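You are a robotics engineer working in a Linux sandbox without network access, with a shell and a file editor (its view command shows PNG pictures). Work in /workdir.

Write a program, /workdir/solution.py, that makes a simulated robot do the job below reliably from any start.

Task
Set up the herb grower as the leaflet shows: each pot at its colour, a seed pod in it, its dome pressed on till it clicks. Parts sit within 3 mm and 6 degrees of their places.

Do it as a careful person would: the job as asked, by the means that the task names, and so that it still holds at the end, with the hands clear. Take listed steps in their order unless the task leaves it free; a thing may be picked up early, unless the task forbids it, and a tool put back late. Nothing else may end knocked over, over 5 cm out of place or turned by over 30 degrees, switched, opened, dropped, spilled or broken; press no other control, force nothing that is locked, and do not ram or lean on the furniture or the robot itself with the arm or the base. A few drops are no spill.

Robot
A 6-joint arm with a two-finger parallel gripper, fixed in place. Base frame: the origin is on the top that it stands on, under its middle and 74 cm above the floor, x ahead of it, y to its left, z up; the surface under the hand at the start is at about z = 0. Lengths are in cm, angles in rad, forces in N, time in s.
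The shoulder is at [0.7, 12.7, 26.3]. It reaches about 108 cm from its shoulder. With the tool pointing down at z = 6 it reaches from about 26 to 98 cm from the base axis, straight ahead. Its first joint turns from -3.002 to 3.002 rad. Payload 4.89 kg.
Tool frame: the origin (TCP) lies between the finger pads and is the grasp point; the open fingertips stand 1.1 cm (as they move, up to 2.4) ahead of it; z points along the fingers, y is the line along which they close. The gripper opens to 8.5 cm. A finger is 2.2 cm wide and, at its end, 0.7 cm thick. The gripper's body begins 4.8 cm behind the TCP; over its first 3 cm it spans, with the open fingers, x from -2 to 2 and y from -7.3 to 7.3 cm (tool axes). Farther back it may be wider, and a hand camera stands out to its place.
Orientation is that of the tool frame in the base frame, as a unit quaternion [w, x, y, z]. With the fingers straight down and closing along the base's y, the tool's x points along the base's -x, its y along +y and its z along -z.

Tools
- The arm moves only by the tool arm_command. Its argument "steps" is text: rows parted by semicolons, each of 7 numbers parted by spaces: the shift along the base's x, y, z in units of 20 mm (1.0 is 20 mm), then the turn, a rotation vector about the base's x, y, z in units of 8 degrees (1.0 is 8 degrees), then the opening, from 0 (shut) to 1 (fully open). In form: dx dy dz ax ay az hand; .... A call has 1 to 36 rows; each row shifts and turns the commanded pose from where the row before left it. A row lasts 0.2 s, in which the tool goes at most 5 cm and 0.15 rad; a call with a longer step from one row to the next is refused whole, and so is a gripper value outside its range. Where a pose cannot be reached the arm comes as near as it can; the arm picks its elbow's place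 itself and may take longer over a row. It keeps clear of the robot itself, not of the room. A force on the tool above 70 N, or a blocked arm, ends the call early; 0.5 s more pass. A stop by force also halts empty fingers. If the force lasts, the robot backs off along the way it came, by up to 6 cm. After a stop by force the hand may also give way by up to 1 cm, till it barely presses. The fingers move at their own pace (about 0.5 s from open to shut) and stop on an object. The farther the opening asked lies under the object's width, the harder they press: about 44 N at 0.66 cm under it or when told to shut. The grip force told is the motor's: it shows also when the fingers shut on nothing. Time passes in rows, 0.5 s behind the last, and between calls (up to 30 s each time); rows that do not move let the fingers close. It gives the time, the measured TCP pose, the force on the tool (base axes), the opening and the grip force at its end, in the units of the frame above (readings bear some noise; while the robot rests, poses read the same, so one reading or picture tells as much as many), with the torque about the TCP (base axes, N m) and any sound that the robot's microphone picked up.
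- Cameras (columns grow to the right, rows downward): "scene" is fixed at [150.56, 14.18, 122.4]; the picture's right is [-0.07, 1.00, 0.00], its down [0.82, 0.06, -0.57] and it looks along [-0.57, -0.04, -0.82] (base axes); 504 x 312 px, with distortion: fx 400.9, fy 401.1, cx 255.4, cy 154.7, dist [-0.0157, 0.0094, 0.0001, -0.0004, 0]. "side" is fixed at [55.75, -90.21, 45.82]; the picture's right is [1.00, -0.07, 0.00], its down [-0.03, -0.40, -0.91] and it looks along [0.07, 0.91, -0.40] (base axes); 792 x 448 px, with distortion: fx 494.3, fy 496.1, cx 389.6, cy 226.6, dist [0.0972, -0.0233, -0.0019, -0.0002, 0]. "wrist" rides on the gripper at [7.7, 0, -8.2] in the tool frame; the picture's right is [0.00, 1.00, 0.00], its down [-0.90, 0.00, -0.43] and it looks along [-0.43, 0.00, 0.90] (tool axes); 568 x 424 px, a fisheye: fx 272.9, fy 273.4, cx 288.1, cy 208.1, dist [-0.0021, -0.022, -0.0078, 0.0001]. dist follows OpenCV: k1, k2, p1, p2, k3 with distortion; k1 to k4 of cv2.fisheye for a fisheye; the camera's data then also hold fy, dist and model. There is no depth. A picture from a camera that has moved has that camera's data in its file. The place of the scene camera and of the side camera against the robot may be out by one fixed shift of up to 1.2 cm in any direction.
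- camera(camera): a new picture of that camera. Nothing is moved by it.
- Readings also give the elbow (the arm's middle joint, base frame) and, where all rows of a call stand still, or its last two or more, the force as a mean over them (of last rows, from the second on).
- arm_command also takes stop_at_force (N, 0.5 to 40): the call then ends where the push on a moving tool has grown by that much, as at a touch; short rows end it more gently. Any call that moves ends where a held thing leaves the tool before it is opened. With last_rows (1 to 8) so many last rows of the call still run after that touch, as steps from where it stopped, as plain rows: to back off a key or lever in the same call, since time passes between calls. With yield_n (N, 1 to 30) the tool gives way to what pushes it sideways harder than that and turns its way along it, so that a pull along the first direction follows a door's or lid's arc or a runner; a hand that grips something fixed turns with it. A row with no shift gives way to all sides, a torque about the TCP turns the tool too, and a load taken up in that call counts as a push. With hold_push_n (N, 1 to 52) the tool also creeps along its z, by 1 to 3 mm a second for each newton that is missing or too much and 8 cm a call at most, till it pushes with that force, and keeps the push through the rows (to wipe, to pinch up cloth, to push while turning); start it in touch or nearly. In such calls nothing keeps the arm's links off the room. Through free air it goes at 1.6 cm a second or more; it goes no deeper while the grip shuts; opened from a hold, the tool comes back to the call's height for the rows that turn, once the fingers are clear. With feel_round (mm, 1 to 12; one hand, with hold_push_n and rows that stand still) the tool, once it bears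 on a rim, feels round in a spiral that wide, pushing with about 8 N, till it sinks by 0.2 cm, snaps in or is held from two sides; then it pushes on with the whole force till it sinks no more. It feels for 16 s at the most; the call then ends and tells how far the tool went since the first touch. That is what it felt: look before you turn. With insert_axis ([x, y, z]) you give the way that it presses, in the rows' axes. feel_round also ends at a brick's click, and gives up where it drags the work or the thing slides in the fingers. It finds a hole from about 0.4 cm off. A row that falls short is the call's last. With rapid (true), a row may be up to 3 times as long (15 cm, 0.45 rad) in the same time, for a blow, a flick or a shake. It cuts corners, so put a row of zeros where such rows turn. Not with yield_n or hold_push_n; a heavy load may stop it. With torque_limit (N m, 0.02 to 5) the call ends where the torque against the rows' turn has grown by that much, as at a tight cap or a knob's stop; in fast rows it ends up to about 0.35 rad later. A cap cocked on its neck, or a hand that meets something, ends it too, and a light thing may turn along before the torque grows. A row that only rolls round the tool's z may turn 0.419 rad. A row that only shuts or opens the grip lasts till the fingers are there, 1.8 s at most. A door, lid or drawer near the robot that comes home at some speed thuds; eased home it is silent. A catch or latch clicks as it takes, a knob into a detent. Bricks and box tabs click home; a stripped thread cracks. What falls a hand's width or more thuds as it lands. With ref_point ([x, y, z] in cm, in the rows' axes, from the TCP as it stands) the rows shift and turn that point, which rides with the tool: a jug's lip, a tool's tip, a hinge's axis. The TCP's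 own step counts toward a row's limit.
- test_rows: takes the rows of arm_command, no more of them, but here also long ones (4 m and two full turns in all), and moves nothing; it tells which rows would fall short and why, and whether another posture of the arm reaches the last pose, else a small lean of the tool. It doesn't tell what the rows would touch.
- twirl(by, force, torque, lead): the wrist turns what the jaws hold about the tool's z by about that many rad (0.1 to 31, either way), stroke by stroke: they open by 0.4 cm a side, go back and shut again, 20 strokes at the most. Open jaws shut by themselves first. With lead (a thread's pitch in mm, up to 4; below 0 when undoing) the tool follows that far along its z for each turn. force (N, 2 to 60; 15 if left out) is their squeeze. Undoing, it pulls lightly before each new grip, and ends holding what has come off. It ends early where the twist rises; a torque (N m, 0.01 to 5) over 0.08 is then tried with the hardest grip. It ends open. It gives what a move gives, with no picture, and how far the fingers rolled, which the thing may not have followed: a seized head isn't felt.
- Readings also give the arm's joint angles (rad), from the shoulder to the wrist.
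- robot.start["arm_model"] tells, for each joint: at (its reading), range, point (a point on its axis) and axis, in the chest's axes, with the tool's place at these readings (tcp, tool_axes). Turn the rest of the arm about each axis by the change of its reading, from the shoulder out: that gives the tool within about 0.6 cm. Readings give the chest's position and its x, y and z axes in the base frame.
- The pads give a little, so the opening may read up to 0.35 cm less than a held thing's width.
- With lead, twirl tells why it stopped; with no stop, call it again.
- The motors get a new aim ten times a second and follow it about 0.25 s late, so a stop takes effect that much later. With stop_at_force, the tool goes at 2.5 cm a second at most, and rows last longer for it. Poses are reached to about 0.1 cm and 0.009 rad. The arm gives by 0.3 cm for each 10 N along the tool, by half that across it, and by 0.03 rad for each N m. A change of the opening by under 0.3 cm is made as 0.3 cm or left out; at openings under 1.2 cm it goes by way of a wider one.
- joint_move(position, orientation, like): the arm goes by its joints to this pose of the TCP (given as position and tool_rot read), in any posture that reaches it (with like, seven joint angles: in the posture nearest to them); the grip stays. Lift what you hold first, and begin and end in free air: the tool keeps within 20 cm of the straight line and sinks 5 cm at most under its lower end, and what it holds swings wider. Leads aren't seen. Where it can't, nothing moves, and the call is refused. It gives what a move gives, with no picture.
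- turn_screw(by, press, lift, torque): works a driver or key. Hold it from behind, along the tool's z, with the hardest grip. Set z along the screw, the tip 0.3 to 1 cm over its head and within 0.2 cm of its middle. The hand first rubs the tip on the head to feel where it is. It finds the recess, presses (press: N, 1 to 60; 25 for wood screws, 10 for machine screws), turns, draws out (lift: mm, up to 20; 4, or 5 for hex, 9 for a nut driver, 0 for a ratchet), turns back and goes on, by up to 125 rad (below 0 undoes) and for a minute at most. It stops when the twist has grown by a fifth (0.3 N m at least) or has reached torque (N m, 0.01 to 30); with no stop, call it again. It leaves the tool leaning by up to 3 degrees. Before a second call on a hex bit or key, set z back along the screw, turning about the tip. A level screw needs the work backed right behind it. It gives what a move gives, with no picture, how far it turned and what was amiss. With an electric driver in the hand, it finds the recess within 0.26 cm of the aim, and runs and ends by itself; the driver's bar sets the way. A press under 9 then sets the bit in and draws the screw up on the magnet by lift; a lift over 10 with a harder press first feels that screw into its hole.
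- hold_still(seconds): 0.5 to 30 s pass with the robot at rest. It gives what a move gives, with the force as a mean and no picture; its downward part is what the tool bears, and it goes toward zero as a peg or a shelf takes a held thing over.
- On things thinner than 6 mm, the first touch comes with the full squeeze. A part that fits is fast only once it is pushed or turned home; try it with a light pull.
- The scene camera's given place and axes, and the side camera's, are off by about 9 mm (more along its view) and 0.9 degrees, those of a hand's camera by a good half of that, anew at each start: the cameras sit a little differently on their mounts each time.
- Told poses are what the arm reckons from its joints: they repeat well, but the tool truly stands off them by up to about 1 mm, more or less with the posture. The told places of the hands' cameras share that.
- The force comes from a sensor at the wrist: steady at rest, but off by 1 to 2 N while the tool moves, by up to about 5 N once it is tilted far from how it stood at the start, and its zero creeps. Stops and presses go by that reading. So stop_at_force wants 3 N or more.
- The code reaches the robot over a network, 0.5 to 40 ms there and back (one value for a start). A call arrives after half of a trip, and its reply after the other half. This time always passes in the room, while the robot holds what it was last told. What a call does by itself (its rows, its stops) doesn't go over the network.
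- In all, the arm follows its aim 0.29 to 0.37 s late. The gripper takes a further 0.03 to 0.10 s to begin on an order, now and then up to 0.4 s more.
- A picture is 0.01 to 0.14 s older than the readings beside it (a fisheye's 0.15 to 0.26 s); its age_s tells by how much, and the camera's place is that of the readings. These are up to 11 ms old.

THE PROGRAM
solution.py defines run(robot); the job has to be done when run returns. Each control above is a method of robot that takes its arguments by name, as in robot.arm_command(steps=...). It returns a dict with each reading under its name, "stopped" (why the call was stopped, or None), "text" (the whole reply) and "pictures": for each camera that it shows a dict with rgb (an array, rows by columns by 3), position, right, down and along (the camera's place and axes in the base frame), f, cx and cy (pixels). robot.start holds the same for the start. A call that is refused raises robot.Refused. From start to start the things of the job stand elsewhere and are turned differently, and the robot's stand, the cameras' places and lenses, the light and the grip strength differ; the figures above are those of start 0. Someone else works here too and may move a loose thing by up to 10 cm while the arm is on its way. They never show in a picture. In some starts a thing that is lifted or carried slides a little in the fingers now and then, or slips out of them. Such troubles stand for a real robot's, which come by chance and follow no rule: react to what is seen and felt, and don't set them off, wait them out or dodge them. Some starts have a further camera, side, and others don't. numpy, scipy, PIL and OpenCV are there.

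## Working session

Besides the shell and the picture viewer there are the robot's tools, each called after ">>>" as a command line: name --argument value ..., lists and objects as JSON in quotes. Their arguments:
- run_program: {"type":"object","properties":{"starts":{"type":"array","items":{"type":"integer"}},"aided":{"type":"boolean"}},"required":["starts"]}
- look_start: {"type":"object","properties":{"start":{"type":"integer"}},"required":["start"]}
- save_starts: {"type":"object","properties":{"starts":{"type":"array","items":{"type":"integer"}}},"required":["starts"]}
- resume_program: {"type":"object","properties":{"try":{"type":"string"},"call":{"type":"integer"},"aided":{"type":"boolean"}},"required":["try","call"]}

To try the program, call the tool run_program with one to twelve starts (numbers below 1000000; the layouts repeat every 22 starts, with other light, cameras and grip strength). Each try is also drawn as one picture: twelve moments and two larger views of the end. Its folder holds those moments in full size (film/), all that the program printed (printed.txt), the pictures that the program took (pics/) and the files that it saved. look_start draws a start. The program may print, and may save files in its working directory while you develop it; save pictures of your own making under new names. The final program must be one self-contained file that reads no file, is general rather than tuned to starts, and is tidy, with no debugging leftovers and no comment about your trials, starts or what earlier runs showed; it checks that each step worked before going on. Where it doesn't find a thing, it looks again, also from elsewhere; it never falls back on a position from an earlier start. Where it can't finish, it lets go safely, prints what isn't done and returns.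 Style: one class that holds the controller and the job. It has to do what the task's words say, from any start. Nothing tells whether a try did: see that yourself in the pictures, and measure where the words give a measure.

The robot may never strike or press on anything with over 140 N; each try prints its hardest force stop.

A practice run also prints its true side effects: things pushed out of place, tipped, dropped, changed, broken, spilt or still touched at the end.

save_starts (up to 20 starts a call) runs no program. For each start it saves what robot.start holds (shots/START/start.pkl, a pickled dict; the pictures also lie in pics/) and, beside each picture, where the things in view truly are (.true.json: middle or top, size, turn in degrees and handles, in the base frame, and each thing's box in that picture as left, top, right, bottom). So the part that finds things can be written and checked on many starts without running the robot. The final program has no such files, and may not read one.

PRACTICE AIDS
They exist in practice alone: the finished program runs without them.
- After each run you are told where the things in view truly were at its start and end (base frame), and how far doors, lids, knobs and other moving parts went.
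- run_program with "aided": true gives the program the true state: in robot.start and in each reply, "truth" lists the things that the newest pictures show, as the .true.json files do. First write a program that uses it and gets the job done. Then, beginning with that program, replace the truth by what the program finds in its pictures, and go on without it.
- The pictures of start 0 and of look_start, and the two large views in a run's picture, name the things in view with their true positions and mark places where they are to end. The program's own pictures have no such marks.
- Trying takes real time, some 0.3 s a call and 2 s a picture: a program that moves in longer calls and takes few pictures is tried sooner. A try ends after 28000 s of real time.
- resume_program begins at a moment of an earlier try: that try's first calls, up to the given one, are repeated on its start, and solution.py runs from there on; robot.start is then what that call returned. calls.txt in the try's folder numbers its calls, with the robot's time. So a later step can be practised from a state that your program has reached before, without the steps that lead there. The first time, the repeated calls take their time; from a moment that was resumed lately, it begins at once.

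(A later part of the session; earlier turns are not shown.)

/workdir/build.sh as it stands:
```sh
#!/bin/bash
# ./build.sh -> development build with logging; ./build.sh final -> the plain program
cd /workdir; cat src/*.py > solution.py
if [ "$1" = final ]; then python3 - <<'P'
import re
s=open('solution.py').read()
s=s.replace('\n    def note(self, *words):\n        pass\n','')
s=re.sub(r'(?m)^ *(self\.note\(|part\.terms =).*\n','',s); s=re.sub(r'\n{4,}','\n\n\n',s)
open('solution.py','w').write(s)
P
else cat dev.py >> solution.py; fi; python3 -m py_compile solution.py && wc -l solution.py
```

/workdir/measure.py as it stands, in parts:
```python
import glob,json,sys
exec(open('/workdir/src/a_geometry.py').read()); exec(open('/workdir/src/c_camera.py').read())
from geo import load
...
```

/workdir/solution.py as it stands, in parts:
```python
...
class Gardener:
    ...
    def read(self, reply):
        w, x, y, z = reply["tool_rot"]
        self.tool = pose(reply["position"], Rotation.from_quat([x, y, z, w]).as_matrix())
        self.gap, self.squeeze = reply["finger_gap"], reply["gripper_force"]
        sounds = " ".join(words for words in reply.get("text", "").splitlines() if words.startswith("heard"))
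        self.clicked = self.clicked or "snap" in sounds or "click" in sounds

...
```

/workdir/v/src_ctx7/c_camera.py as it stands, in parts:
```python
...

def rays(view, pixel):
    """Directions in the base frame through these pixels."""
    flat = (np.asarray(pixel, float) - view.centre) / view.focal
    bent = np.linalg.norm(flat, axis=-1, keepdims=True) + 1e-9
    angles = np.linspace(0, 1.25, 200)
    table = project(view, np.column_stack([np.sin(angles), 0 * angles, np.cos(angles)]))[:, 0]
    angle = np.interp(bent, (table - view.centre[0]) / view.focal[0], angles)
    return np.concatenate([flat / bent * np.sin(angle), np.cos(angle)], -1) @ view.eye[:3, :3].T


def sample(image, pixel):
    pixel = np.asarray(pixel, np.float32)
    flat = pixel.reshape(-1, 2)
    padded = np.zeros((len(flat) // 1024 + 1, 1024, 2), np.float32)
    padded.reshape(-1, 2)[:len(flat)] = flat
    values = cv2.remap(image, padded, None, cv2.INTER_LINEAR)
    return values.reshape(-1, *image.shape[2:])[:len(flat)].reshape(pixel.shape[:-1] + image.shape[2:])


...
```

```bash
cd /workdir; cat par.sh; sed -n '1,/^def match/p' src/d_finding.py; sed -n '/^def bare_spots/,$p' src/d_finding.py
```

```text
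#!/bin/bash
# par.sh script.py a b c ... : split the arguments over two processes
export OMP_NUM_THREADS=1 OPENBLAS_NUM_THREADS=1; s=$1; shift; a=(); b=(); k=0
for x in "$@"; do if ((k++ % 2)); then b+=($x); else a+=($x); fi; done
python3 $s "${a[@]}" > v/o1.txt 2>&1 & python3 $s "${b[@]}" > v/o2.txt 2>&1; wait; cat v/o1.txt v/o2.txt | sed 's/np.float64//g;s/np.float32//g'


# ---------------------------------------------------------------- finding things

CELL = 0.4
WORKSPACE = ((8, 120), (-70, 70))


def tints(colours):
    logs = np.log(np.asarray(colours, np.float32) + 8)
    return np.stack([logs[..., 0] - logs[..., 1], logs[..., 2] - logs[..., 1], logs.mean(-1)], -1)


def likeness(item, tint):
    return np.exp(-0.5 * np.sum(np.square((tint - item.tint) / item.tolerance), -1))


def table_tint(views):
    points = grid(np.arange(25, 80.0), np.arange(-25, 25.0), [0])
    seen = [(view, pixels(view, points)) for view in views]
    return np.median(np.vstack([tints(sample(view.smooth, at)[sample(view.free, at) > 0.99]) for view, at in seen]), 0)


def unexplained(view, things):
    """A view in which the edges of these things are blanked out."""
    lines = np.zeros(view.free.shape, np.uint8)
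    for known in things:
        edges = visible_edges(view, known.shape, known.pose, without(things, [known]))
        ends = [pixels(view, apply(known.pose, edges[:, :3] + side * edges[:, 3:])) for side in (-0.2, 0.2)]
        cv2.polylines(lines, list(np.round(np.stack(ends, 1) * 16).astype(np.int32)), False, 1, 2, shift=4)
    return Record(**{**vars(view), "free": view.free * (1 - lines)})


def masked(view, points):
    """A view in which all that lies between these points is blanked out."""
    free = view.free.copy()
    cv2.fillConvexPoly(free, cv2.convexHull(np.round(pixels(view, points)).astype(np.int32)), 0)
    return Record(**{**vars(view), "free": cv2.erode(free, np.ones((7, 7)))})


def from_above(views, level, region, taken):
    """The views laid over each other on a level plane: each one's weight and tints, and their mean edge directions.
    Left out is what these things stand on or hide."""
    xs, ys = (np.arange(*span, CELL) for span in region)
    points = grid(xs, ys, [level]).reshape(len(xs), len(ys), 3).astype(np.float32)
    vacant, tall = np.ones(points.shape[:2], bool), []
    for other in taken:
        near = np.linalg.norm((points - other.pose[:3, 3])[..., :2], axis=-1) < other.shape.reach + 1
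        heights = apply(other.pose, other.shape.skin)[:, 2]
        for z in np.percentile(heights, (5, 60)):
            vacant[near] &= other.shape.field(apply(inverse(other.pose), points[near] * (1, 1, 0) + z * Z)) > 0.2
        tall += [(other, heights.max())] * int(heights.max() > level + 3 and other.shape.reach > 15)
    layers, edges, total = [], 0, 0
    for view in views:
        at, sight = pixels(view, points), view.eye[:3, 3] - points
        length = np.linalg.norm(sight, axis=-1)
        weight = (sight[..., 2] / length) ** 4 * np.minimum(40 / length, 1.5) ** 2
        weight *= vacant & (sample(view.free, at) > 0.9)
        for other, top in tall:
            rising = sight[::3, ::3] / sight[::3, ::3, 2:]
            gaps = [other.shape.field(apply(inverse(other.pose), points[::3, ::3] + rising * (z - level)))
                    for z in np.linspace(level, top, 10)]
            weight *= cv2.resize(np.min(gaps, 0), weight.shape[::-1]) > other.kind.margin
        image = sample(view.smooth, at)
        along_x, along_y = (cv2.Scharr(image, cv2.CV_32F, k, 1 - k) / 32 for k in range(2))
        doubled = np.sum((along_x + 1j * along_y) ** 2, -1)
        edges, total = edges + weight * doubled / (np.abs(doubled) + 9.0 ** 2), total + weight
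        layers.append((weight, tints(image)))
    total = np.maximum(total, 0.25)
    return Record(points=points, edges=edges / total, layers=[(weight / total, tint) for weight, tint in layers])


def stencils(rest, yaw):
    """What a resting thing looks like from above: its edge directions and its area, about its middle."""
    frame = pose(rotation=turn(Z * yaw)) @ rest.pose
    edges = rest.shape.edges(apply(inverse(frame), 60 * Z))
    points, tangents = apply(frame, edges[:, :3]), edges[:, 3:] @ frame[:3, :3].T
    keep = (np.abs(points[:, 2] - rest.level) < 1.5) & (np.abs(tangents[:, 2]) < 0.5)
    middle = points[:, :2].mean(0)
    half = int(np.abs(points[:, :2] - middle).max() / CELL) + 2
    lines = np.zeros((2 * half + 1,) * 2, complex)
    cells = np.round((points[keep, :2] - middle) / CELL).astype(int) + half
    np.add.at(lines, tuple(cells.T), -(tangents[keep, 0] + 1j * tangents[keep, 1]) ** 2 / keep.sum())
    steps = np.arange(-half, half + 1) * CELL
    probes = grid(steps + middle[0], steps + middle[1], [0.5, rest.level - 0.3])
    inside = rest.shape.field(apply(inverse(frame), probes))
    area = (inside.reshape(*lines.shape, 2).min(-1) < 0.05).astype(float)
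    return shifted(frame, -np.append(middle, 0)), lines, area / area.sum()


def guesses(item, rest, floors, views, table, region, taken, count):
    """The likeliest poses of a thing that rests in this way, away from the things already taken."""
    found = []
    for floor in floors:
        higher = [other for other in taken if highest(other.shape, other.pose) > floor + rest.level - 0.3]
        plan = from_above(views, floor + rest.level, region, higher)
        colour = sum(weight * likeness(item, tint - table) for weight, tint in plan.layers)
        maps = [np.float32(part) for part in (plan.edges.real, plan.edges.imag, colour)]
        best, frames = np.zeros(colour.shape), np.zeros(colour.shape + (4, 4))
        for yaw in np.linspace(0, rest.period, int(rest.period * rest.shape.reach / 1.1) + 1, endpoint=False):
            frame, lines, area = stencils(rest, yaw)
            real, imaginary, share = (cv2.filter2D(part, -1, stencil, borderType=cv2.BORDER_CONSTANT)
                                      for part, stencil in zip(maps, (lines.real, lines.imag, area)))
            merit = np.maximum(real + imaginary + 0.1, 0) * (share + 0.05)
            better = merit > best
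            best[better], frames[better] = merit[better], frame
        for cell in zip(*np.nonzero((best == cv2.dilate(best, np.ones((7, 7)))) & (best > 0.02))):
            found.append((best[cell], shifted(frames[cell], plan.points[cell] * (1, 1, 0) + floor * Z)))
    return [frame for _, frame in sorted(found, key=lambda entry: -entry[0])[:count]]


def leaning_guesses(item, views, table, point):
    """The likeliest poses of a long part that has come to rest near a point with one end up on something."""
    found = []
    for direction in np.arange(8) * np.pi / 4:
        slope = pose(point * (1, 1, 0), turn(0.3 * heading(direction)))
        tilted = [Record(**{**vars(view), "eye": inverse(slope) @ view.eye}) for view in views]
        poses = guesses(item, item.rests[0], range(0, 10, 2), tilted, table, [(-26, 26)] * 2, [], 3)
        found += [slope @ guess for guess in poses]
    return found


def thing(item, frame, shape=None, score=1.0):
    return Record(kind=item, shape=shape or item.shape, pose=frame, score=score)


def obstacle(name, shape, frame, margin):
    return thing(Record(name=name, shape=shape, margin=margin, grips=[]), frame)


def target(frame, cost=0.0, rim=None, approach=(3 * Z, 1.2 * Z, -0.6 * Z), force=4):
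    """A pose to bring a part to: a seat with this rim, or a place on the table that is approached by these offsets."""
    return Record(pose=frame, cost=cost, rim=rim, approach=approach, force=force)


def tipped_targets(upright):
    """A dome cannot lie on its side, nor can the hand turn it right over so near the table. So it is stood on the edge
    of its rim and drawn back and down, which rolls it between the pads till it falls upright."""
    targets = []
    for tilt, direction in grid((1.15, 1.25, 1.4), np.arange(12) * np.pi / 6):
        ahead, pads = heading(direction), upright.pose[:3, 3] + 1.5 * Z
        frame = swung(shifted(upright.pose, 1.1 * Z), pads, tilt * np.cross(Z, ahead))
        targets.append(target(frame, upright.cost + 8 * tilt, None, (4 * Z + 2 * ahead, Z + 2 * ahead, 0 * Z), 28))
    return targets


def without(items, unwanted):
    return [item for item in items if not any(item is other for other in unwanted)]


def best_views(views, point, count):
    """The views that show the surroundings of this point nearest and most squarely."""
    def worth(view):
        sight = point - view.eye[:3, 3]
        shown = sample(view.free, pixels(view, point + grid(*[(-2, 0, 2)] * 3))).mean()
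        return shown * np.dot(unit(sight), view.eye[:3, 2]) / np.dot(sight, sight)
    return [view for view in sorted(views, key=worth, reverse=True)[:count] if worth(view) > 0]


def paint(part, views, table, others):
    """How like its own colour the views are where this part should show."""
    middle = centre_of(part.shape, pose())
    core = np.vstack([middle + (part.shape.skin - middle) * scale for scale in (0.6, (0.8, 0.8, 0.92))])
    core = apply(part.pose, core[part.shape.field(core) < 0])
    shares = [[0]]
    for view in views:
        at = pixels(view, core)
        shown = (sample(view.free, at) > 0.99) & ~hidden(core, view, others)
        shares.append(likeness(part.kind, tints(sample(view.smooth, at[shown])) - table))
    return np.concatenate(shares).mean()


def misfit(part, others):
    """How deep a part would reach into the table or into other things, or how high it would hover over them."""
    skin = apply(part.pose, part.shape.skin)
    gap = min([other.shape.field(apply(inverse(other.pose), skin)).min() for other in others] + [skin[:, 2].min()])
    return max(-gap, min(gap, skin[:, 2].min() - RAIL_TOP))


def match(item, shape, guess, views, table, taken, rough=False):
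def bare_spots(views, table, outline, taken):
    """Points of the table inside an outline, and for each how far it is to anything but the bare table top."""
    plan = from_above(views, 0.4, WORKSPACE, taken)
    inside = plane_field(outline, cell=CELL)(plan.points[..., 0], plan.points[..., 1]) < 0
    wooden = sum(weight * (np.linalg.norm((tint - table)[..., :2], axis=-1) < 0.13) for weight, tint in plan.layers)
    bare = inside & (cv2.blur(wooden, (3, 3)) > 0.5)
    return plan.points * (1, 1, 0), CELL * cv2.distanceTransform(np.uint8(bare), cv2.DIST_L2, 5)


def label_tint(views, deck, x):
    """The colour of the label in front of the deck's hole at x, without its white lettering."""
    points = apply(deck.pose, grid(x + np.linspace(-2, 2, 21), LABEL_ROW + np.linspace(-0.6, 0.6, 7), [0.8]))
    near = best_views(views, points.mean(0), 2)
    seen = np.vstack([tints(sample(view.smooth, pixels(view, points))) for view in near])
    return np.median(seen[seen[:, 2] <= np.median(seen[:, 2])], 0)


def calibrate(views, things, mount):
    """How the hand camera truly sits, from things that lie level and were seen from many sides."""
    slack = [1, 1, 1, 0.02, 0.02, 0.02] + [1, 1, 1, 0.002, 0.002, 0.1] * len(things)
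    for spread in (6, 5, 4, 3.1, 2, 2, 1.5, 1.5, 1, 1, 1, 0.8, 0.8):
        matrix, vector = np.diag(1 / np.square(slack)), np.zeros(len(slack))
        matrix[8, 8], vector[8] = 1e4, -1e4 * things[0].pose[2, 3]
        for k, seen in enumerate(things):
            index = np.r_[0:6, 6 + 6 * k:12 + 6 * k]
            vector[index[9:11]] = np.cross(seen.pose[:3, 2], Z)[:2] * matrix[index[9], index[9]]
            for view in views:
                edges = visible_edges(view, seen.shape, seen.pose)
                if len(edges):
                    offset, weight, by_pose, by_mount = edge_terms(view, seen.pose, edges, spread)
                    terms = np.hstack([by_mount, by_pose])
                    weighted = terms.T * weight / 4
                    matrix[np.ix_(index, index)] += weighted @ terms
                    vector[index] += weighted @ offset
        step = np.linalg.solve(matrix, vector).reshape(-1, 6)
        mount = mount @ pose(step[0, :3], turn(step[0, 3:]))
        for seen, change in zip(things, step[1:]):
            seen.pose = nudged(seen.pose, change)
        for view in views:
            view.eye = view.told @ mount
    return mount
```

```bash
cd /workdir && cat t3b.py; ./build.sh final; awk 'length>120' solution.py | head; grep -n "note\b\|terms\|truth\|print(\|open(" solution.py; python3 -m pyflakes solution.py 2>&1 | head
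```

```text
from t3 import *
for i in map(int,sys.argv[1:]):
    t0=time.time(); T=truth(i); taken=[]; vs=survey(i,np.load(f'v/mount{i}.npy'))[:10]; tb=table_tint(vs); out=[]
    for n in ['base','deck','leaflet','heap','lamp','post','green pot','purple pot','yellow pot','red pot','pod','dome','gauge']:
        if n=='heap': taken+=heaps(vs,tb,taken); continue
        c=4 if n in('pod','dome') else 1
        f=find(K[n],[unexplained(v,taken) for v in vs],tb,WORKSPACE,taken,c); taken+=f[:c]
        b=[brief(x,T) for x in f[:c]] if n!='leaflet' else []
        if n=='dome' and '?' in b: b.remove('?')
        out.append(n[:2]+'%d/%d'%(100*min(x.score for x in f[:c]),100*max([x.score for x in f[c:]]+[0]))+''.join(b))
    print(i,' '.join(out),f'{time.time()-t0:.0f}s',flush=True)
1707 solution.py
585:def edge_terms(view, frame, edges, spread):
618:                    offset, weight, by_pose, _ = edge_terms(view, frame, edges, spread)
923:                    offset, weight, by_pose, by_mount = edge_terms(view, seen.pose, edges, spread)
924:                    terms = np.hstack([by_mount, by_pose])
925:                    weighted = terms.T * weight / 4
926:                    matrix[np.ix_(index, index)] += weighted @ terms
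1703:        print("The herb grower is set up.")
1705:        print(f"Stopped: {trouble}. Not fitted: {', '.join(gardener.not_done())}.")
python3.13: No module named pyflakes
```

```bash
cd /workdir && time ./par.sh t3b.py $(seq 0 21) | sort -n | cut -c1-150; python3 - <<'E'
import ast,re
s=open('/workdir/solution.py').read(); t=ast.parse(s)
names=[n.name for n in ast.walk(t) if isinstance(n,ast.FunctionDef)]+[x.id for n in t.body if isinstance(n,ast.Assign) for tg in n.targets for x in ast.walk(tg) if isinstance(x,ast.Name)]
print('used once only:',[n for n in names if len(re.findall(r'\b'+n+r'\b',s))<2])
print([n.name for n in t.body if isinstance(n,ast.ClassDef)])
E
```

```text
0 ba74/35 de75/53 le88/38 la68/50 po60/25 gr53/22 pu50/23 ye56/20 re58/16 po69/24 do44/11 ga47/24 42s
1 ba74/34 de82/58 le67/36 la73/66 po72/29 gr57/24 pu62/24 ye49/24 re60/13 po62/25 do53/7 ga47/26 40s
2 ba79/39 de80/57 le78/51 la70/51 po68/19 gr56/26 pu53/25 ye52/26 re65/14 po76/25 do53/8 ga50/26 38s
3 ba76/26 de79/58 le68/43 la70/53 po71/15 gr59/24 pu53/24 ye50/24 re61/14 po75/26 do52/10 ga48/26 37s
4 ba70/29 de71/52 le75/39 la65/51 po63/22 gr54/23 pu47/23 ye50/23 re51/14 po67/35 do48/9 ga47/24 37s
5 ba81/37 de80/58 le90/31 la69/52 po68/24 gr61/24 pu61/24 ye54/24 re63/15 po77/22 do53/9 ga51/24 37s
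6 ba72/28 de75/53 le86/45 la66/51 po59/34 gr50/22 pu52/21 ye50/17 re57/14 po69/17 do51/12 ga42/23 38s
7 ba78/34 de77/53 le89/43 la65/49 po64/31 gr56/26 pu60/26 ye65/23 re58/14 po72/19 do49/7 ga48/25 37s
8 ba72/35 de77/56 le72/37 la70/52 po68/25 gr53/23 pu52/23 ye54/23 re59/16 po75/33 do53/10 ga48/27 37s
9 ba72/34 de70/51 le73/38 la66/51 po57/14 gr49/21 pu52/20 ye54/21 re53/14 po70/21 do47/10 ga39/26 36s
10 ba75/31 de76/56 le75/31 la67/50 po53/19 gr51/22 pu50/23 ye48/17 re56/15 po76/28 do46/14 ga48/24 36s
11 ba77/40 de78/56 le67/45 la66/54 po63/18 gr56/24 pu55/24 ye51/24 re60/14 po78/24 do54/6 ga45/27 34s
12 ba71/32 de71/50 le74/47 la64/48 po59/16 gr52/20 pu49/21 ye46/20 re51/15 po77/22 do53/10 ga48/27 35s
13 ba80/40 de82/58 le81/44 la70/52 po69/29 gr58/25 pu63/25 ye59/24 re62/15 po65/26 do58/9 ga57/26 34s
14 ba80/38 de81/59 le83/39 la73/58 po68/25 gr59/24 pu55/25 ye55/24 re60/15 po79/23 do54/6 ga47/26 34s
15 ba79/26 de78/59 le70/41 la68/52 po70/26 gr62/24 pu57/25 ye63/24 re60/14 po76/36 do49/8 ga39/25 36s
16 ba76/32 de80/55 le82/47 la68/57 po66/28 gr54/22 pu55/23 ye47/22 re57/15 po74/26 do50/7 ga49/26 36s
17 ba74/31 de71/52 le87/45 la66/51 po57/25 gr51/22 pu55/23 ye49/22 re56/13 po52/22 do52/6 ga43/24 36s
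18 ba72/36 de73/55 le84/37 la62/46 po50/25 gr49/22 pu54/22 ye54/22 re55/13 po64/18 do49/6 ga45/22 35s
19 ba75/36 de76/57 le89/49 la66/50 po63/27 gr59/25 pu61/23 ye60/25 re63/13 po60/20 do45/9[0.23 -0.49 -0.15]t5/15 ga44/26 35s
20 ba77/36 de78/58 le89/40 la68/51 po67/28 gr59/23 pu58/24 ye67/24 re58/14 po77/25 do55/7 ga47/24 36s
21 ba81/38 de81/59 le72/41 la72/53 po67/18 gr62/25 pu61/25 ye62/22 re61/14 po76/20 do47/15 ga46/26 34s
used once only: ['rays', 'run', '__init__']
['Gardener']
real	6m45.037s
user	13m6.328s
sys	0m1.107s
```

```bash
cd /workdir && python3 - <<'E'
import re
s=open('src/c_camera.py').read()
a=s.index('def rays('); b=s.index('def sample(')
open('v/rays.py','w').write(s[a:b])
open('src/c_camera.py','w').write(s[:a]+s[b:])
E
./build.sh final && grep -n "rays" solution.py; cp solution.py v/final_A.py; md5sum solution.py
```

```text
1697 solution.py
110:    """Signed distance to a polygon with holes, as a function of two coordinate arrays."""
d4715f1dbd8ca6b1f928b97a0755d99c  solution.py
```

>>> run_program --starts '[462,463,465,466,469,471,475,476,479,480,481,483]' --aided false

```text
start 462: the program ran to its end; ended at 920 s after 497 calls; force stops 0; side effects: none; picture: runs/026_start462/film.png
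truly, at the start (base frame, cm): herb grower base middle [56.3, 8.7, 3.5], turned 45.0 degrees; bamboo deck middle [86.7, 20.3, 2.0], turned 138.0 degrees; water gauge middle [90.1, 43.9, 5.4], turned -132.0 degrees; green net pot middle [48.1, -15.5, 3.4], turned -135.0 degrees; peat seed pod middle [44.1, -20.0, 3.5], turned -52.0 degrees; purple net pot middle [67.8, -22.2, 2.1], turned 133.0 degrees; peat seed pod middle [56.2, -34.8, 3.5], turned 124.0 degrees; yellow net pot middle [42.6, -6.6, 3.4], turned 10.0 degrees; peat seed pod middle [20.4, -5.6, 2.7], turned 6.0 degrees; red net pot middle [53.7, -21.2, 3.4], turned -135.0 degrees; peat seed pod middle [51.6, -29.1, 3.5], turned 86.0 degrees; lamp post middle [103.7, 31.4, 2.4], turned 48.0 degrees; grow lamp middle [94.5, 28.8, 3.4], turned -42.0 degrees; seedling dome middle [38.9, -26.3, 2.5], turned -47.0 degrees; seedling dome middle [45.3, -40.9, 2.5], turned -175.0 degrees; seedling dome middle [31.5, -20.4, 2.5], turned 51.0 degrees
truly, at the end (base frame, cm): herb grower base middle [56.3, 8.7, 3.5], turned 45.0 degrees; bamboo deck middle [57.4, 7.7, 6.6], turned 46.0 degrees; water gauge middle [66.5, 15.8, 6.6], turned -162.0 degrees; green net pot middle [49.5, 0.8, 6.0], turned -150.0 degrees; peat seed pod middle [53.7, 4.9, 6.5], turned -25.0 degrees; purple net pot middle [53.7, 5.0, 6.0], turned 45.0 degrees; peat seed pod middle [57.8, 9.3, 6.5], turned -171.0 degrees; yellow net pot middle [57.9, 9.4, 6.0], turned 58.0 degrees; peat seed pod middle [61.9, 13.8, 6.5], turned 35.0 degrees; red net pot middle [62.0, 13.7, 6.0], turned -104.0 degrees; peat seed pod middle [49.5, 0.8, 6.5], turned 123.0 degrees; lamp post middle [53.1, 11.6, 13.5], turned 45.0 degrees; grow lamp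 middle [55.3, 9.2, 22.2], turned 45.0 degrees; seedling dome middle [57.9, 9.4, 9.0], turned 43.0 degrees; seedling dome middle [53.7, 5.0, 9.0], turned -131.0 degrees; seedling dome middle [62.0, 13.7, 9.0], turned 112.0 degrees
The herb grower is set up.

start 463: the program ran to its end; ended at 1022 s after 519 calls; force stops 0; side effects: none; picture: runs/026_start463/film.png
truly, at the start (base frame, cm): herb grower base middle [44.7, -1.0, 3.5], turned -41.0 degrees; bamboo deck middle [77.1, 7.0, 2.0], turned 130.0 degrees; water gauge middle [83.4, 30.0, 5.4], turned -140.0 degrees; green net pot middle [36.1, -27.7, 3.4], turned -136.0 degrees; peat seed pod middle [28.4, -30.5, 3.5], turned 147.0 degrees; purple net pot middle [49.6, -28.0, 2.6], turned 139.0 degrees; peat seed pod middle [45.3, -49.3, 2.7], turned 134.0 degrees; yellow net pot middle [30.6, -22.0, 3.4], turned -136.0 degrees; peat seed pod middle [20.1, -21.1, 1.4], turned 40.0 degrees; red net pot middle [45.3, -38.5, 3.4], turned 14.0 degrees; peat seed pod middle [35.7, -39.4, 3.5], turned -136.0 degrees; lamp post middle [95.4, 15.9, 2.4], turned 40.0 degrees; grow lamp middle [89.2, 8.4, 3.4], turned -49.0 degrees; seedling dome middle [24.0, -39.6, 2.5], turned -136.0 degrees; seedling dome middle [37.6, -53.7, 2.5], turned 114.0 degrees; seedling dome middle [18.4, -33.9, 2.5], turned -136.0 degrees
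truly, at the end (base frame, cm): herb grower base middle [44.7, -1.0, 3.5], turned -41.0 degrees; bamboo deck middle [43.7, -2.2, 6.6], turned -41.0 degrees; water gauge middle [52.4, -10.9, 6.6], turned -166.0 degrees; green net pot middle [36.3, 5.3, 6.0], turned -101.0 degrees; peat seed pod middle [45.2, -2.6, 6.5], turned -162.0 degrees; purple net pot middle [40.8, 1.4, 6.0], turned 173.0 degrees; peat seed pod middle [40.8, 1.4, 6.5], turned -178.0 degrees; yellow net pot middle [45.3, -2.6, 6.0], turned -146.0 degrees; peat seed pod middle [49.7, -6.6, 6.5], turned 86.0 degrees; red net pot middle [49.8, -6.6, 6.0], turned 38.0 degrees; peat seed pod middle [36.4, 5.3, 6.5], turned -72.0 degrees; lamp post middle [47.5, 2.3, 13.5], turned 49.0 degrees; grow lamp middle [45.4, -0.2, 22.2], turned -41.0 degrees; seedling dome middle [45.3, -2.6, 9.0], turned -27.0 degrees; seedling dome middle [36.3, 5.3, 9.0], turned 177.0 degrees; seedling dome middle [49.8, -6.6, 9.0], turned 3.0 degrees
The herb grower is set up.

start 465: the program ran to its end; ended at 986 s after 533 calls; force stops 0; side effects: none; picture: runs/026_start465/film.png
truly, at the start (base frame, cm): herb grower base middle [49.7, 2.2, 3.5], turned 148.0 degrees; bamboo deck middle [80.4, 12.8, 2.0], turned 141.0 degrees; water gauge middle [82.3, 36.6, 5.4], turned -129.0 degrees; green net pot middle [41.0, -22.6, 3.4], turned -135.0 degrees; peat seed pod middle [33.9, -25.7, 3.5], turned 77.0 degrees; purple net pot middle [52.9, -37.9, 3.4], turned -140.0 degrees; peat seed pod middle [46.3, -39.9, 3.5], turned -135.0 degrees; yellow net pot middle [35.4, -17.0, 3.4], turned -135.0 degrees; peat seed pod middle [24.4, -21.7, 3.5], turned -22.0 degrees; red net pot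 middle [47.1, -31.4, 3.4], turned -174.0 degrees; peat seed pod middle [40.7, -34.3, 3.5], turned -135.0 degrees; lamp post middle [96.7, 24.9, 2.4], turned 51.0 degrees; grow lamp middle [87.6, 21.8, 3.4], turned -39.0 degrees; seedling dome middle [29.0, -34.6, 2.5], turned -135.0 degrees; seedling dome middle [43.1, -45.8, 2.5], turned -78.0 degrees; seedling dome middle [23.3, -29.0, 2.5], turned -135.0 degrees
truly, at the end (base frame, cm): herb grower base middle [49.7, 2.2, 3.5], turned 148.0 degrees; bamboo deck middle [50.5, 3.5, 6.6], turned 148.0 degrees; water gauge middle [40.6, 10.6, 6.6], turned -141.0 degrees; green net pot middle [59.0, -2.7, 6.0], turned -107.0 degrees; peat seed pod middle [48.9, 3.5, 6.5], turned 140.0 degrees; purple net pot middle [53.9, 0.5, 6.0], turned -128.0 degrees; peat seed pod middle [53.9, 0.3, 6.5], turned -88.0 degrees; yellow net pot middle [48.8, 3.6, 6.0], turned -107.0 degrees; peat seed pod middle [43.8, 6.8, 6.5], turned 24.0 degrees; red net pot middle [43.7, 6.8, 6.0], turned -149.0 degrees; peat seed pod middle [59.1, -2.8, 6.5], turned -77.0 degrees; lamp post middle [47.4, -1.6, 13.5], turned 148.0 degrees; grow lamp middle [49.1, 1.2, 22.2], turned 148.0 degrees; seedling dome middle [59.0, -2.7, 9.0], turned -62.0 degrees; seedling dome middle [48.8, 3.6, 9.0], turned -24.0 degrees; seedling dome middle [43.7, 6.8, 9.0], turned -107.0 degrees
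The herb grower is set up.

start 466: the program ran to its end; ended at 1020 s after 533 calls; force stops 0; side effects: none; picture: runs/026_start466/film.png
truly, at the start (base frame, cm): herb grower base middle [52.8, 5.8, 3.5], turned -64.0 degrees; bamboo deck middle [87.8, 18.7, 2.0], turned 137.0 degrees; water gauge middle [91.4, 42.3, 5.4], turned -133.0 degrees; green net pot middle [49.5, -15.4, 3.4], turned 106.0 degrees; peat seed pod middle [43.8, -19.4, 3.5], turned -36.0 degrees; purple net pot middle [64.6, -18.8, 2.6], turned 8.0 degrees; peat seed pod middle [55.1, -37.3, 3.5], turned -64.0 degrees; yellow net pot middle [42.4, -9.9, 3.4], turned -135.0 degrees; peat seed pod middle [34.5, -16.5, 3.5], turned -177.0 degrees; red net pot middle [57.1, -24.2, 3.4], turned 31.0 degrees; peat seed pod middle [50.5, -29.0, 3.5], turned 37.0 degrees; lamp post middle [104.9, 29.7, 2.4], turned 47.0 degrees; grow lamp middle [92.8, 29.9, 3.4], turned -41.0 degrees; seedling dome middle [36.1, -27.6, 2.5], turned -135.0 degrees; seedling dome middle [48.7, -44.8, 2.2], turned -26.0 degrees; seedling dome middle [30.4, -21.9, 2.5], turned -135.0 degrees
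truly, at the end (base frame, cm): herb grower base middle [52.8, 5.8, 3.5], turned -64.0 degrees; bamboo deck middle [51.4, 5.1, 6.6], turned -64.0 degrees; water gauge middle [55.9, -6.3, 6.6], turned 176.0 degrees; green net pot middle [47.6, 14.9, 6.0], turned 130.0 degrees; peat seed pod middle [50.3, 9.4, 6.5], turned 10.0 degrees; purple net pot middle [50.2, 9.6, 6.0], turned 50.0 degrees; peat seed pod middle [47.5, 15.0, 6.5], turned -13.0 degrees; yellow net pot middle [52.7, 4.1, 6.0], turned -110.0 degrees; peat seed pod middle [55.4, -1.4, 6.5], turned -136.0 degrees; red net pot middle [55.4, -1.4, 6.0], turned 42.0 degrees; peat seed pod middle [52.6, 4.1, 6.5], turned 77.0 degrees; lamp post middle [56.7, 7.9, 13.5], turned 26.0 degrees; grow lamp middle [53.6, 6.6, 22.2], turned -64.0 degrees; seedling dome middle [52.7, 4.1, 9.0], turned -94.0 degrees; seedling dome middle [47.6, 14.9, 9.0], turned 15.0 degrees; seedling dome middle [55.4, -1.4, 9.0], turned -109.0 degrees
The herb grower is set up.

start 469: the program ran to its end; ended at 1032 s after 550 calls; force stops 0; side effects: none; picture: runs/026_start469/film.png
truly, at the start (base frame, cm): herb grower base middle [55.5, 9.0, 3.5], turned 51.0 degrees; bamboo deck middle [87.1, 22.1, 2.0], turned 129.0 degrees; water gauge middle [93.7, 45.0, 5.4], turned -141.0 degrees; green net pot middle [48.1, -15.5, 3.4], turned -135.0 degrees; peat seed pod middle [40.2, -21.3, 3.5], turned 169.0 degrees; purple net pot middle [63.0, -28.2, 3.4], turned -29.0 degrees; peat seed pod middle [60.0, -36.6, 2.7], turned 41.0 degrees; yellow net pot middle [42.3, -5.5, 3.4], turned 41.0 degrees; peat seed pod middle [38.5, -12.2, 3.5], turned -173.0 degrees; red net pot middle [53.7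, -21.2, 3.4], turned -135.0 degrees; peat seed pod middle [48.7, -24.0, 3.5], turned 45.0 degrees; lamp post middle [105.5, 30.7, 2.4], turned 39.0 degrees; grow lamp middle [96.0, 29.4, 3.4], turned -51.0 degrees; seedling dome middle [36.1, -27.6, 2.5], turned -135.0 degrees; seedling dome middle [42.1, -51.1, 1.7], turned 128.0 degrees; seedling dome middle [30.4, -21.9, 2.5], turned -135.0 degrees
truly, at the end (base frame, cm): herb grower base middle [55.5, 9.0, 3.5], turned 51.0 degrees; bamboo deck middle [56.6, 8.0, 6.6], turned 51.0 degrees; water gauge middle [64.9, 17.0, 6.6], turned -161.0 degrees; green net pot middle [49.3, 0.4, 6.0], turned -129.0 degrees; peat seed pod middle [49.3, 0.4, 6.5], turned -161.0 degrees; purple net pot middle [53.2, 5.0, 6.0], turned -6.0 degrees; peat seed pod middle [57.0, 9.7, 6.5], turned 75.0 degrees; yellow net pot middle [56.9, 9.8, 6.0], turned 32.0 degrees; peat seed pod middle [60.8, 14.4, 6.5], turned -132.0 degrees; red net pot middle [60.7, 14.4, 6.0], turned -115.0 degrees; peat seed pod middle [53.3, 4.9, 6.5], turned 68.0 degrees; lamp post middle [52.1, 11.8, 13.5], turned 51.0 degrees; grow lamp middle [54.6, 9.8, 22.2], turned 51.0 degrees; seedling dome middle [53.2, 5.0, 9.0], turned -68.0 degrees; seedling dome middle [56.9, 9.8, 9.0], turned 168.0 degrees; seedling dome middle [60.7, 14.4, 9.0], turned -79.0 degrees
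The herb grower is set up.

start 471: the program ran to its end; ended at 1047 s after 547 calls; force stops 0; side effects: none; picture: runs/026_start471/film.png
truly, at the start (base frame, cm): herb grower base middle [51.7, 12.3, 3.5], turned -122.0 degrees; bamboo deck middle [88.0, 17.5, 2.0], turned 138.0 degrees; water gauge middle [91.3, 41.1, 5.4], turned -132.0 degrees; green net pot middle [48.1, -15.6, 3.4], turned -135.0 degrees; peat seed pod middle [41.5, -23.3, 3.5], turned 153.0 degrees; purple net pot middle [61.7, -27.2, 3.4], turned 171.0 degrees; peat seed pod middle [53.4, -32.9, 3.5], turned -135.0 degrees; yellow net pot middle [38.9, -13.4, 3.4], turned 170.0 degrees; peat seed pod middle [25.6, -1.0, 2.7], turned -175.0 degrees; red net pot middle [53.7, -21.2, 3.4], turned -135.0 degrees; peat seed pod middle [47.7, -27.2, 3.5], turned -135.0 degrees; lamp post middle [105.0, 28.7, 2.4], turned 48.0 degrees; grow lamp middle [95.8, 26.0, 3.4], turned -42.0 degrees; seedling dome middle [36.1, -27.6, 2.5], turned -135.0 degrees; seedling dome middle [32.4, -37.3, 1.7], turned 55.0 degrees; seedling dome middle [31.9, -18.6, 2.5], turned -15.0 degrees
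truly, at the end (base frame, cm): herb grower base middle [51.7, 12.3, 3.5], turned -122.0 degrees; bamboo deck middle [50.3, 13.1, 6.6], turned -122.0 degrees; water gauge middle [43.2, 3.1, 6.6], turned 134.0 degrees; green net pot middle [56.6, 21.5, 6.0], turned -92.0 degrees; peat seed pod middle [46.8, 6.4, 6.5], turned 89.0 degrees; purple net pot middle [53.5, 16.5, 6.0], turned -179.0 degrees; peat seed pod middle [53.4, 16.5, 6.5], turned -71.0 degrees; yellow net pot middle [50.3, 11.4, 6.0], turned -159.0 degrees; peat seed pod middle [50.5, 11.4, 6.5], turned -168.0 degrees; red net pot middle [47.0, 6.3, 6.0], turned -112.0 degrees; peat seed pod middle [56.6, 21.5, 6.5], turned -82.0 degrees; lamp post middle [55.5, 10.1, 13.5], turned 58.0 degrees; grow lamp middle [52.7, 11.9, 22.2], turned -122.0 degrees; seedling dome middle [53.5, 16.5, 9.0], turned -122.0 degrees; seedling dome middle [50.3, 11.4, 9.0], turned 98.0 degrees; seedling dome middle [47.0, 6.3, 9.0], turned -17.0 degrees
The herb grower is set up.

start 475: the program ran to its end; ended at 1012 s after 521 calls; force stops 0; side effects: none; picture: runs/026_start475/film.png
truly, at the start (base frame, cm): herb grower base middle [48.7, 0.9, 3.5], turned 45.0 degrees; bamboo deck middle [80.7, 16.1, 2.0], turned 119.0 degrees; water gauge middle [91.5, 37.4, 5.4], turned -151.0 degrees; green net pot middle [41.0, -22.6, 3.4], turned -135.0 degrees; peat seed pod middle [35.0, -28.6, 3.5], turned -135.0 degrees; purple net pot middle [54.9, -23.5, 2.6], turned -53.0 degrees; peat seed pod middle [48.4, -46.9, 2.7], turned -29.0 degrees; yellow net pot middle [35.4, -17.0, 3.4], turned -135.0 degrees; peat seed pod middle [24.8, -16.4, 1.4], turned -131.0 degrees; red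 net pot middle [47.9, -34.7, 3.4], turned -123.0 degrees; peat seed pod middle [38.5, -33.5, 3.5], turned 90.0 degrees; lamp post middle [100.4, 21.1, 2.4], turned 29.0 degrees; grow lamp middle [90.8, 21.6, 3.4], turned -61.0 degrees; seedling dome middle [29.0, -34.6, 2.5], turned -135.0 degrees; seedling dome middle [31.6, -50.0, 1.7], turned 149.0 degrees; seedling dome middle [23.9, -28.3, 2.5], turned -56.0 degrees
truly, at the end (base frame, cm): herb grower base middle [48.7, 0.9, 3.5], turned 45.0 degrees; bamboo deck middle [49.7, -0.2, 6.6], turned 45.0 degrees; water gauge middle [58.9, 7.9, 6.6], turned -165.0 degrees; green net pot middle [41.8, -7.1, 6.0], turned -120.0 degrees; peat seed pod middle [41.7, -7.2, 6.5], turned -106.0 degrees; purple net pot middle [46.0, -2.9, 6.0], turned -10.0 degrees; peat seed pod middle [50.2, 1.4, 6.5], turned 18.0 degrees; yellow net pot middle [50.2, 1.4, 6.0], turned -150.0 degrees; peat seed pod middle [54.4, 5.7, 6.5], turned -90.0 degrees; red net pot middle [54.4, 5.8, 6.0], turned -46.0 degrees; peat seed pod middle [46.0, -2.9, 6.5], turned 135.0 degrees; lamp post middle [45.5, 3.9, 13.5], turned 45.0 degrees; grow lamp middle [47.8, 1.6, 22.2], turned 45.0 degrees; seedling dome middle [50.2, 1.4, 9.0], turned -75.0 degrees; seedling dome middle [46.0, -2.9, 9.0], turned -135.0 degrees; seedling dome middle [54.4, 5.8, 9.0], turned 79.0 degrees
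The herb grower is set up.

start 476: the program ran to its end; ended at 987 s after 515 calls; force stops 0; side effects: none; picture: runs/026_start476/film.png
truly, at the start (base frame, cm): herb grower base middle [47.9, -1.9, 3.5], turned 40.0 degrees; bamboo deck middle [77.9, 9.3, 2.0], turned 130.0 degrees; water gauge middle [84.4, 32.2, 5.4], turned -140.0 degrees; green net pot middle [36.0, -27.2, 3.4], turned -133.0 degrees; peat seed pod middle [29.0, -30.6, 3.5], turned -155.0 degrees; purple net pot middle [49.5, -35.7, 3.4], turned -13.0 degrees; peat seed pod middle [45.4, -42.1, 3.5], turned 7.0 degrees; yellow net pot middle [32.0, -15.2, 3.4], turned -174.0 degrees; peat seed pod middle [22.1, -23.1, 3.5], turned 74.0 degrees; red net pot middle [42.3, -31.8, 3.4], turned -139.0 degrees; peat seed pod middle [34.5, -34.8, 3.5], turned 146.0 degrees; lamp post middle [96.2, 18.0, 2.4], turned 40.0 degrees; grow lamp middle [86.8, 16.7, 3.4], turned -50.0 degrees; seedling dome middle [24.2, -37.0, 2.5], turned -139.0 degrees; seedling dome middle [38.5, -48.9, 2.5], turned -107.0 degrees; seedling dome middle [16.3, -27.4, 2.5], turned 169.0 degrees
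truly, at the end (base frame, cm): herb grower base middle [47.9, -1.9, 3.5], turned 40.0 degrees; bamboo deck middle [48.8, -3.1, 6.6], turned 40.0 degrees; water gauge middle [58.7, 4.2, 6.6], turned -145.0 degrees; green net pot middle [40.3, -9.3, 6.0], turned -107.0 degrees; peat seed pod middle [49.5, -1.2, 6.5], turned -97.0 degrees; purple net pot middle [44.9, -5.4, 6.0], turned -2.0 degrees; peat seed pod middle [44.8, -5.4, 6.5], turned 43.0 degrees; yellow net pot middle [49.5, -1.4, 6.0], turned -144.0 degrees; peat seed pod middle [53.9, 2.3, 6.5], turned 115.0 degrees; red net pot middle [54.0, 2.3, 6.0], turned -38.0 degrees; peat seed pod middle [40.2, -9.3, 6.5], turned -169.0 degrees; lamp post middle [45.0, 1.4, 13.5], turned 40.0 degrees; grow lamp middle [47.2, -1.1, 22.2], turned 40.0 degrees; seedling dome middle [44.9, -5.4, 9.0], turned -129.0 degrees; seedling dome middle [40.3, -9.3, 9.0], turned -67.0 degrees; seedling dome middle [54.0, 2.3, 9.0], turned -106.0 degrees
The herb grower is set up.

start 479: the program ran to its end; ended at 1016 s after 518 calls; force stops 0; side effects: none; picture: runs/026_start479/film.png
truly, at the start (base frame, cm): herb grower base middle [56.3, 7.6, 3.5], turned 41.0 degrees; bamboo deck middle [88.8, 21.7, 2.0], turned 141.0 degrees; water gauge middle [90.9, 45.5, 5.4], turned -129.0 degrees; green net pot middle [48.7, -14.1, 3.4], turned -39.0 degrees; peat seed pod middle [42.1, -21.6, 3.5], turned -135.0 degrees; purple net pot middle [66.0, -17.0, 2.6], turned 66.0 degrees; peat seed pod middle [57.8, -36.9, 2.7], turned 42.0 degrees; yellow net pot middle [42.4, -9.9, 3.4], turned -135.0 degrees; peat seed pod middle [29.6, -11.8, 1.4], turned -117.0 degrees; red net pot middle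 [53.7, -21.2, 3.4], turned -135.0 degrees; peat seed pod middle [48.4, -24.9, 3.5], turned -177.0 degrees; lamp post middle [105.1, 33.7, 2.4], turned 51.0 degrees; grow lamp middle [96.1, 30.6, 3.4], turned -39.0 degrees; seedling dome middle [36.1, -27.6, 2.5], turned -135.0 degrees; seedling dome middle [51.8, -40.7, 2.5], turned 88.0 degrees; seedling dome middle [27.4, -21.8, 2.5], turned 101.0 degrees
truly, at the end (base frame, cm): herb grower base middle [56.3, 7.6, 3.5], turned 41.0 degrees; bamboo deck middle [57.3, 6.5, 6.6], turned 41.0 degrees; water gauge middle [67.1, 13.9, 6.6], turned -165.0 degrees; green net pot middle [48.8, 0.2, 6.0], turned -57.0 degrees; peat seed pod middle [48.7, 0.1, 6.5], turned -100.0 degrees; purple net pot middle [53.4, 4.1, 6.0], turned 79.0 degrees; peat seed pod middle [53.3, 3.9, 6.5], turned 97.0 degrees; yellow net pot middle [58.0, 8.1, 6.0], turned -94.0 degrees; peat seed pod middle [62.5, 11.8, 6.5], turned 13.0 degrees; red net pot middle [62.5, 12.0, 6.0], turned -124.0 degrees; peat seed pod middle [57.8, 8.1, 6.5], turned -119.0 degrees; lamp post middle [53.4, 10.8, 13.5], turned 41.0 degrees; grow lamp middle [55.3, 8.2, 22.2], turned 41.0 degrees; seedling dome middle [58.0, 8.1, 9.0], turned -19.0 degrees; seedling dome middle [53.4, 4.1, 9.0], turned 175.0 degrees; seedling dome middle [62.5, 12.0, 9.0], turned 156.0 degrees
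The herb grower is set up.

start 480: the program ran to its end; ended at 1004 s after 515 calls; force stops 0; side effects: none; picture: runs/026_start480/film.png
truly, at the start (base frame, cm): herb grower base middle [55.3, 8.9, 3.5], turned 47.0 degrees; bamboo deck middle [86.0, 20.4, 2.0], turned 122.0 degrees; water gauge middle [95.5, 42.3, 5.4], turned -148.0 degrees; green net pot middle [48.1, -15.5, 3.4], turned -135.0 degrees; peat seed pod middle [42.1, -21.6, 3.5], turned -135.0 degrees; purple net pot middle [69.9, -13.0, 2.6], turned -16.0 degrees; peat seed pod middle [56.9, -38.5, 2.7], turned -169.0 degrees; yellow net pot middle [42.4, -9.9, 3.4], turned -135.0 degrees; peat seed pod middle [36.8, -13.9, 3.5], turned 8.0 degrees; red net pot middle [52.9, -22.5, 3.4], turned 141.0 degrees; peat seed pod middle [47.7, -27.2, 3.5], turned -135.0 degrees; lamp post middle [105.3, 26.7, 2.4], turned 32.0 degrees; grow lamp middle [95.8, 26.6, 3.4], turned -58.0 degrees; seedling dome middle [36.1, -27.6, 2.5], turned -135.0 degrees; seedling dome middle [50.0, -41.8, 2.5], turned -15.0 degrees; seedling dome middle [29.9, -18.9, 2.5], turned 135.0 degrees
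truly, at the end (base frame, cm): herb grower base middle [55.3, 8.9, 3.5], turned 47.0 degrees; bamboo deck middle [56.4, 7.9, 6.6], turned 48.0 degrees; water gauge middle [65.3, 16.4, 6.6], turned -175.0 degrees; green net pot middle [48.8, 0.7, 6.0], turned -118.0 degrees; peat seed pod middle [56.7, 9.4, 6.5], turned -71.0 degrees; purple net pot middle [52.9, 5.2, 6.0], turned -12.0 degrees; peat seed pod middle [52.8, 5.1, 6.5], turned -139.0 degrees; yellow net pot middle [56.8, 9.6, 6.0], turned -103.0 degrees; peat seed pod middle [60.9, 13.9, 6.5], turned 49.0 degrees; red net pot middle [61.0, 14.0, 6.0], turned 152.0 degrees; peat seed pod middle [48.8, 0.7, 6.5], turned -103.0 degrees; lamp post middle [52.1, 11.9, 13.5], turned 47.0 degrees; grow lamp middle [54.5, 9.7, 22.2], turned 47.0 degrees; seedling dome middle [56.8, 9.6, 9.0], turned -43.0 degrees; seedling dome middle [52.9, 5.2, 9.0], turned 33.0 degrees; seedling dome middle [61.0, 14.0, 9.0], turned 167.0 degrees
The herb grower is set up.

start 481: the program ran to its end; ended at 1044 s after 544 calls; force stops 0; side effects: none; picture: runs/026_start481/film.png
truly, at the start (base frame, cm): herb grower base middle [57.7, 7.9, 3.5], turned 50.0 degrees; bamboo deck middle [89.6, 19.7, 2.0], turned 138.0 degrees; water gauge middle [92.8, 43.4, 5.4], turned -132.0 degrees; green net pot middle [47.4, -15.1, 3.4], turned -136.0 degrees; peat seed pod middle [41.2, -20.9, 3.5], turned -136.0 degrees; purple net pot middle [66.5, -21.1, 2.6], turned -48.0 degrees; peat seed pod middle [53.7, -35.0, 3.5], turned 162.0 degrees; yellow net pot middle [44.7, -8.3, 3.4], turned -61.0 degrees; peat seed pod middle [32.9, -5.9, 1.4], turned 38.0 degrees; red net pot middle [54.6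, -20.5, 3.4], turned 79.0 degrees; peat seed pod middle [43.5, -25.9, 3.5], turned 10.0 degrees; lamp post middle [106.5, 31.0, 2.4], turned 48.0 degrees; grow lamp middle [97.4, 28.3, 3.4], turned -42.0 degrees; seedling dome middle [35.1, -26.8, 2.5], turned -136.0 degrees; seedling dome middle [47.4, -44.0, 2.3], turned 135.0 degrees; seedling dome middle [29.5, -21.0, 2.5], turned -136.0 degrees
truly, at the end (base frame, cm): herb grower base middle [57.7, 7.9, 3.5], turned 50.0 degrees; bamboo deck middle [58.8, 6.9, 6.6], turned 50.0 degrees; water gauge middle [67.4, 15.7, 6.6], turned -157.0 degrees; green net pot middle [51.5, -0.5, 6.0], turned -133.0 degrees; peat seed pod middle [55.2, 4.1, 6.5], turned -85.0 degrees; purple net pot middle [55.2, 4.0, 6.0], turned -28.0 degrees; peat seed pod middle [51.4, -0.6, 6.5], turned -158.0 degrees; yellow net pot middle [59.2, 8.6, 6.0], turned -57.0 degrees; peat seed pod middle [63.0, 13.1, 6.5], turned 143.0 degrees; red net pot middle [63.0, 13.2, 6.0], turned 126.0 degrees; peat seed pod middle [59.0, 8.5, 6.5], turned 65.0 degrees; lamp post middle [54.3, 10.8, 13.5], turned 50.0 degrees; grow lamp middle [56.8, 8.6, 22.2], turned 50.0 degrees; seedling dome middle [59.2, 8.6, 9.0], turned -41.0 degrees; seedling dome middle [51.5, -0.5, 9.0], turned -161.0 degrees; seedling dome middle [63.0, 13.2, 9.0], turned -72.0 degrees
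The herb grower is set up.

start 483: the program ran to its end; ended at 994 s after 516 calls; force stops 0; side effects: none; picture: runs/026_start483/film.png
truly, at the start (base frame, cm): herb grower base middle [50.1, 0.9, 3.5], turned 41.0 degrees; bamboo deck middle [80.9, 12.7, 2.0], turned 134.0 degrees; water gauge middle [85.7, 36.1, 5.4], turned -136.0 degrees; green net pot middle [45.6, -25.4, 3.4], turned 167.0 degrees; peat seed pod middle [32.3, -27.9, 3.5], turned 83.0 degrees; purple net pot middle [66.1, -22.8, 2.6], turned -22.0 degrees; peat seed pod middle [55.5, -41.6, 2.7], turned -88.0 degrees; yellow net pot middle [35.4, -17.0, 3.4], turned -135.0 degrees; peat seed pod middle [29.9, -20.7, 3.5], turned -50.0 degrees; red net pot middle [49.2, -34.6, 3.4], turned -148.0 degrees; peat seed pod middle [39.5, -33.7, 3.5], turned 110.0 degrees; lamp post middle [98.5, 22.8, 2.4], turned 44.0 degrees; grow lamp middle [89.2, 20.7, 3.4], turned -46.0 degrees; seedling dome middle [30.3, -34.9, 2.5], turned 123.0 degrees; seedling dome middle [41.5, -52.5, 2.2], turned -172.0 degrees; seedling dome middle [21.8, -30.3, 2.5], turned 117.0 degrees
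truly, at the end (base frame, cm): herb grower base middle [50.1, 0.9, 3.5], turned 41.0 degrees; bamboo deck middle [51.1, -0.2, 6.6], turned 41.0 degrees; water gauge middle [60.8, 7.2, 6.6], turned -140.0 degrees; green net pot middle [42.7, -6.5, 6.0], turned 164.0 degrees; peat seed pod middle [51.6, 1.3, 6.5], turned 144.0 degrees; purple net pot middle [47.2, -2.6, 6.0], turned -24.0 degrees; peat seed pod middle [47.1, -2.7, 6.5], turned -69.0 degrees; yellow net pot middle [51.7, 1.4, 6.0], turned -154.0 degrees; peat seed pod middle [56.1, 5.3, 6.5], turned 6.0 degrees; red net pot middle [56.1, 5.4, 6.0], turned -92.0 degrees; peat seed pod middle [42.7, -6.5, 6.5], turned 131.0 degrees; lamp post middle [47.2, 4.2, 13.5], turned 41.0 degrees; grow lamp middle [49.3, 1.8, 22.2], turned 41.0 degrees; seedling dome middle [51.7, 1.4, 9.0], turned 133.0 degrees; seedling dome middle [42.7, -6.5, 9.0], turned -129.0 degrees; seedling dome middle [56.1, 5.4, 9.0], turned -171.0 degrees
The herb grower is set up.
```

```bash
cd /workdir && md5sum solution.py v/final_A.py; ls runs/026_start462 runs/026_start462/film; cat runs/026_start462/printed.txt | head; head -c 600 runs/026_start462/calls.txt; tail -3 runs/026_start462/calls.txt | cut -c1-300
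```

```text
d4715f1dbd8ca6b1f928b97a0755d99c  solution.py
d4715f1dbd8ca6b1f928b97a0755d99c  v/final_A.py
runs/026_start462:
calls.txt
film
film.png
pics
printed.txt
solution.py

runs/026_start462/film:
00_0s.png
01_25s.png
02_109s.png
03_140s.png
04_177s.png
05_220s.png
06_307s.png
07_382s.png
08_474s.png
09_591s.png
10_819s.png
11_920s.png
The herb grower is set up.
1 1.1 s arm_command
2 3.1 s arm_command
3 4.1 s hold_still
4 4.2 s camera
5 6.2 s arm_command
6 7.2 s hold_still
7 7.2 s camera
8 9.3 s arm_command
9 10.3 s hold_still
10 10.3 s camera
11 12.1 s arm_command
12 13.1 s hold_still
13 13.1 s camera
14 15.2 s arm_command
15 16.2 s hold_still
16 16.2 s camera
17 18.4 s arm_command
18 19.4 s hold_still
19 19.4 s camera
20 21.5 s arm_command
21 22.5 s hold_still
22 22.5 s camera
23 24.9 s arm_command
24 25.9 s hold_still
25 25.9 s camera
26 28.2 s arm_command
27 29.2 s hold_still
28 29.2 s camera
29 31.4 s arm_command
30 32.4 s hold_still
31 32.4 s ca495 918.4 s hold_still
496 918.4 s camera
497 919.8 s arm_command
```

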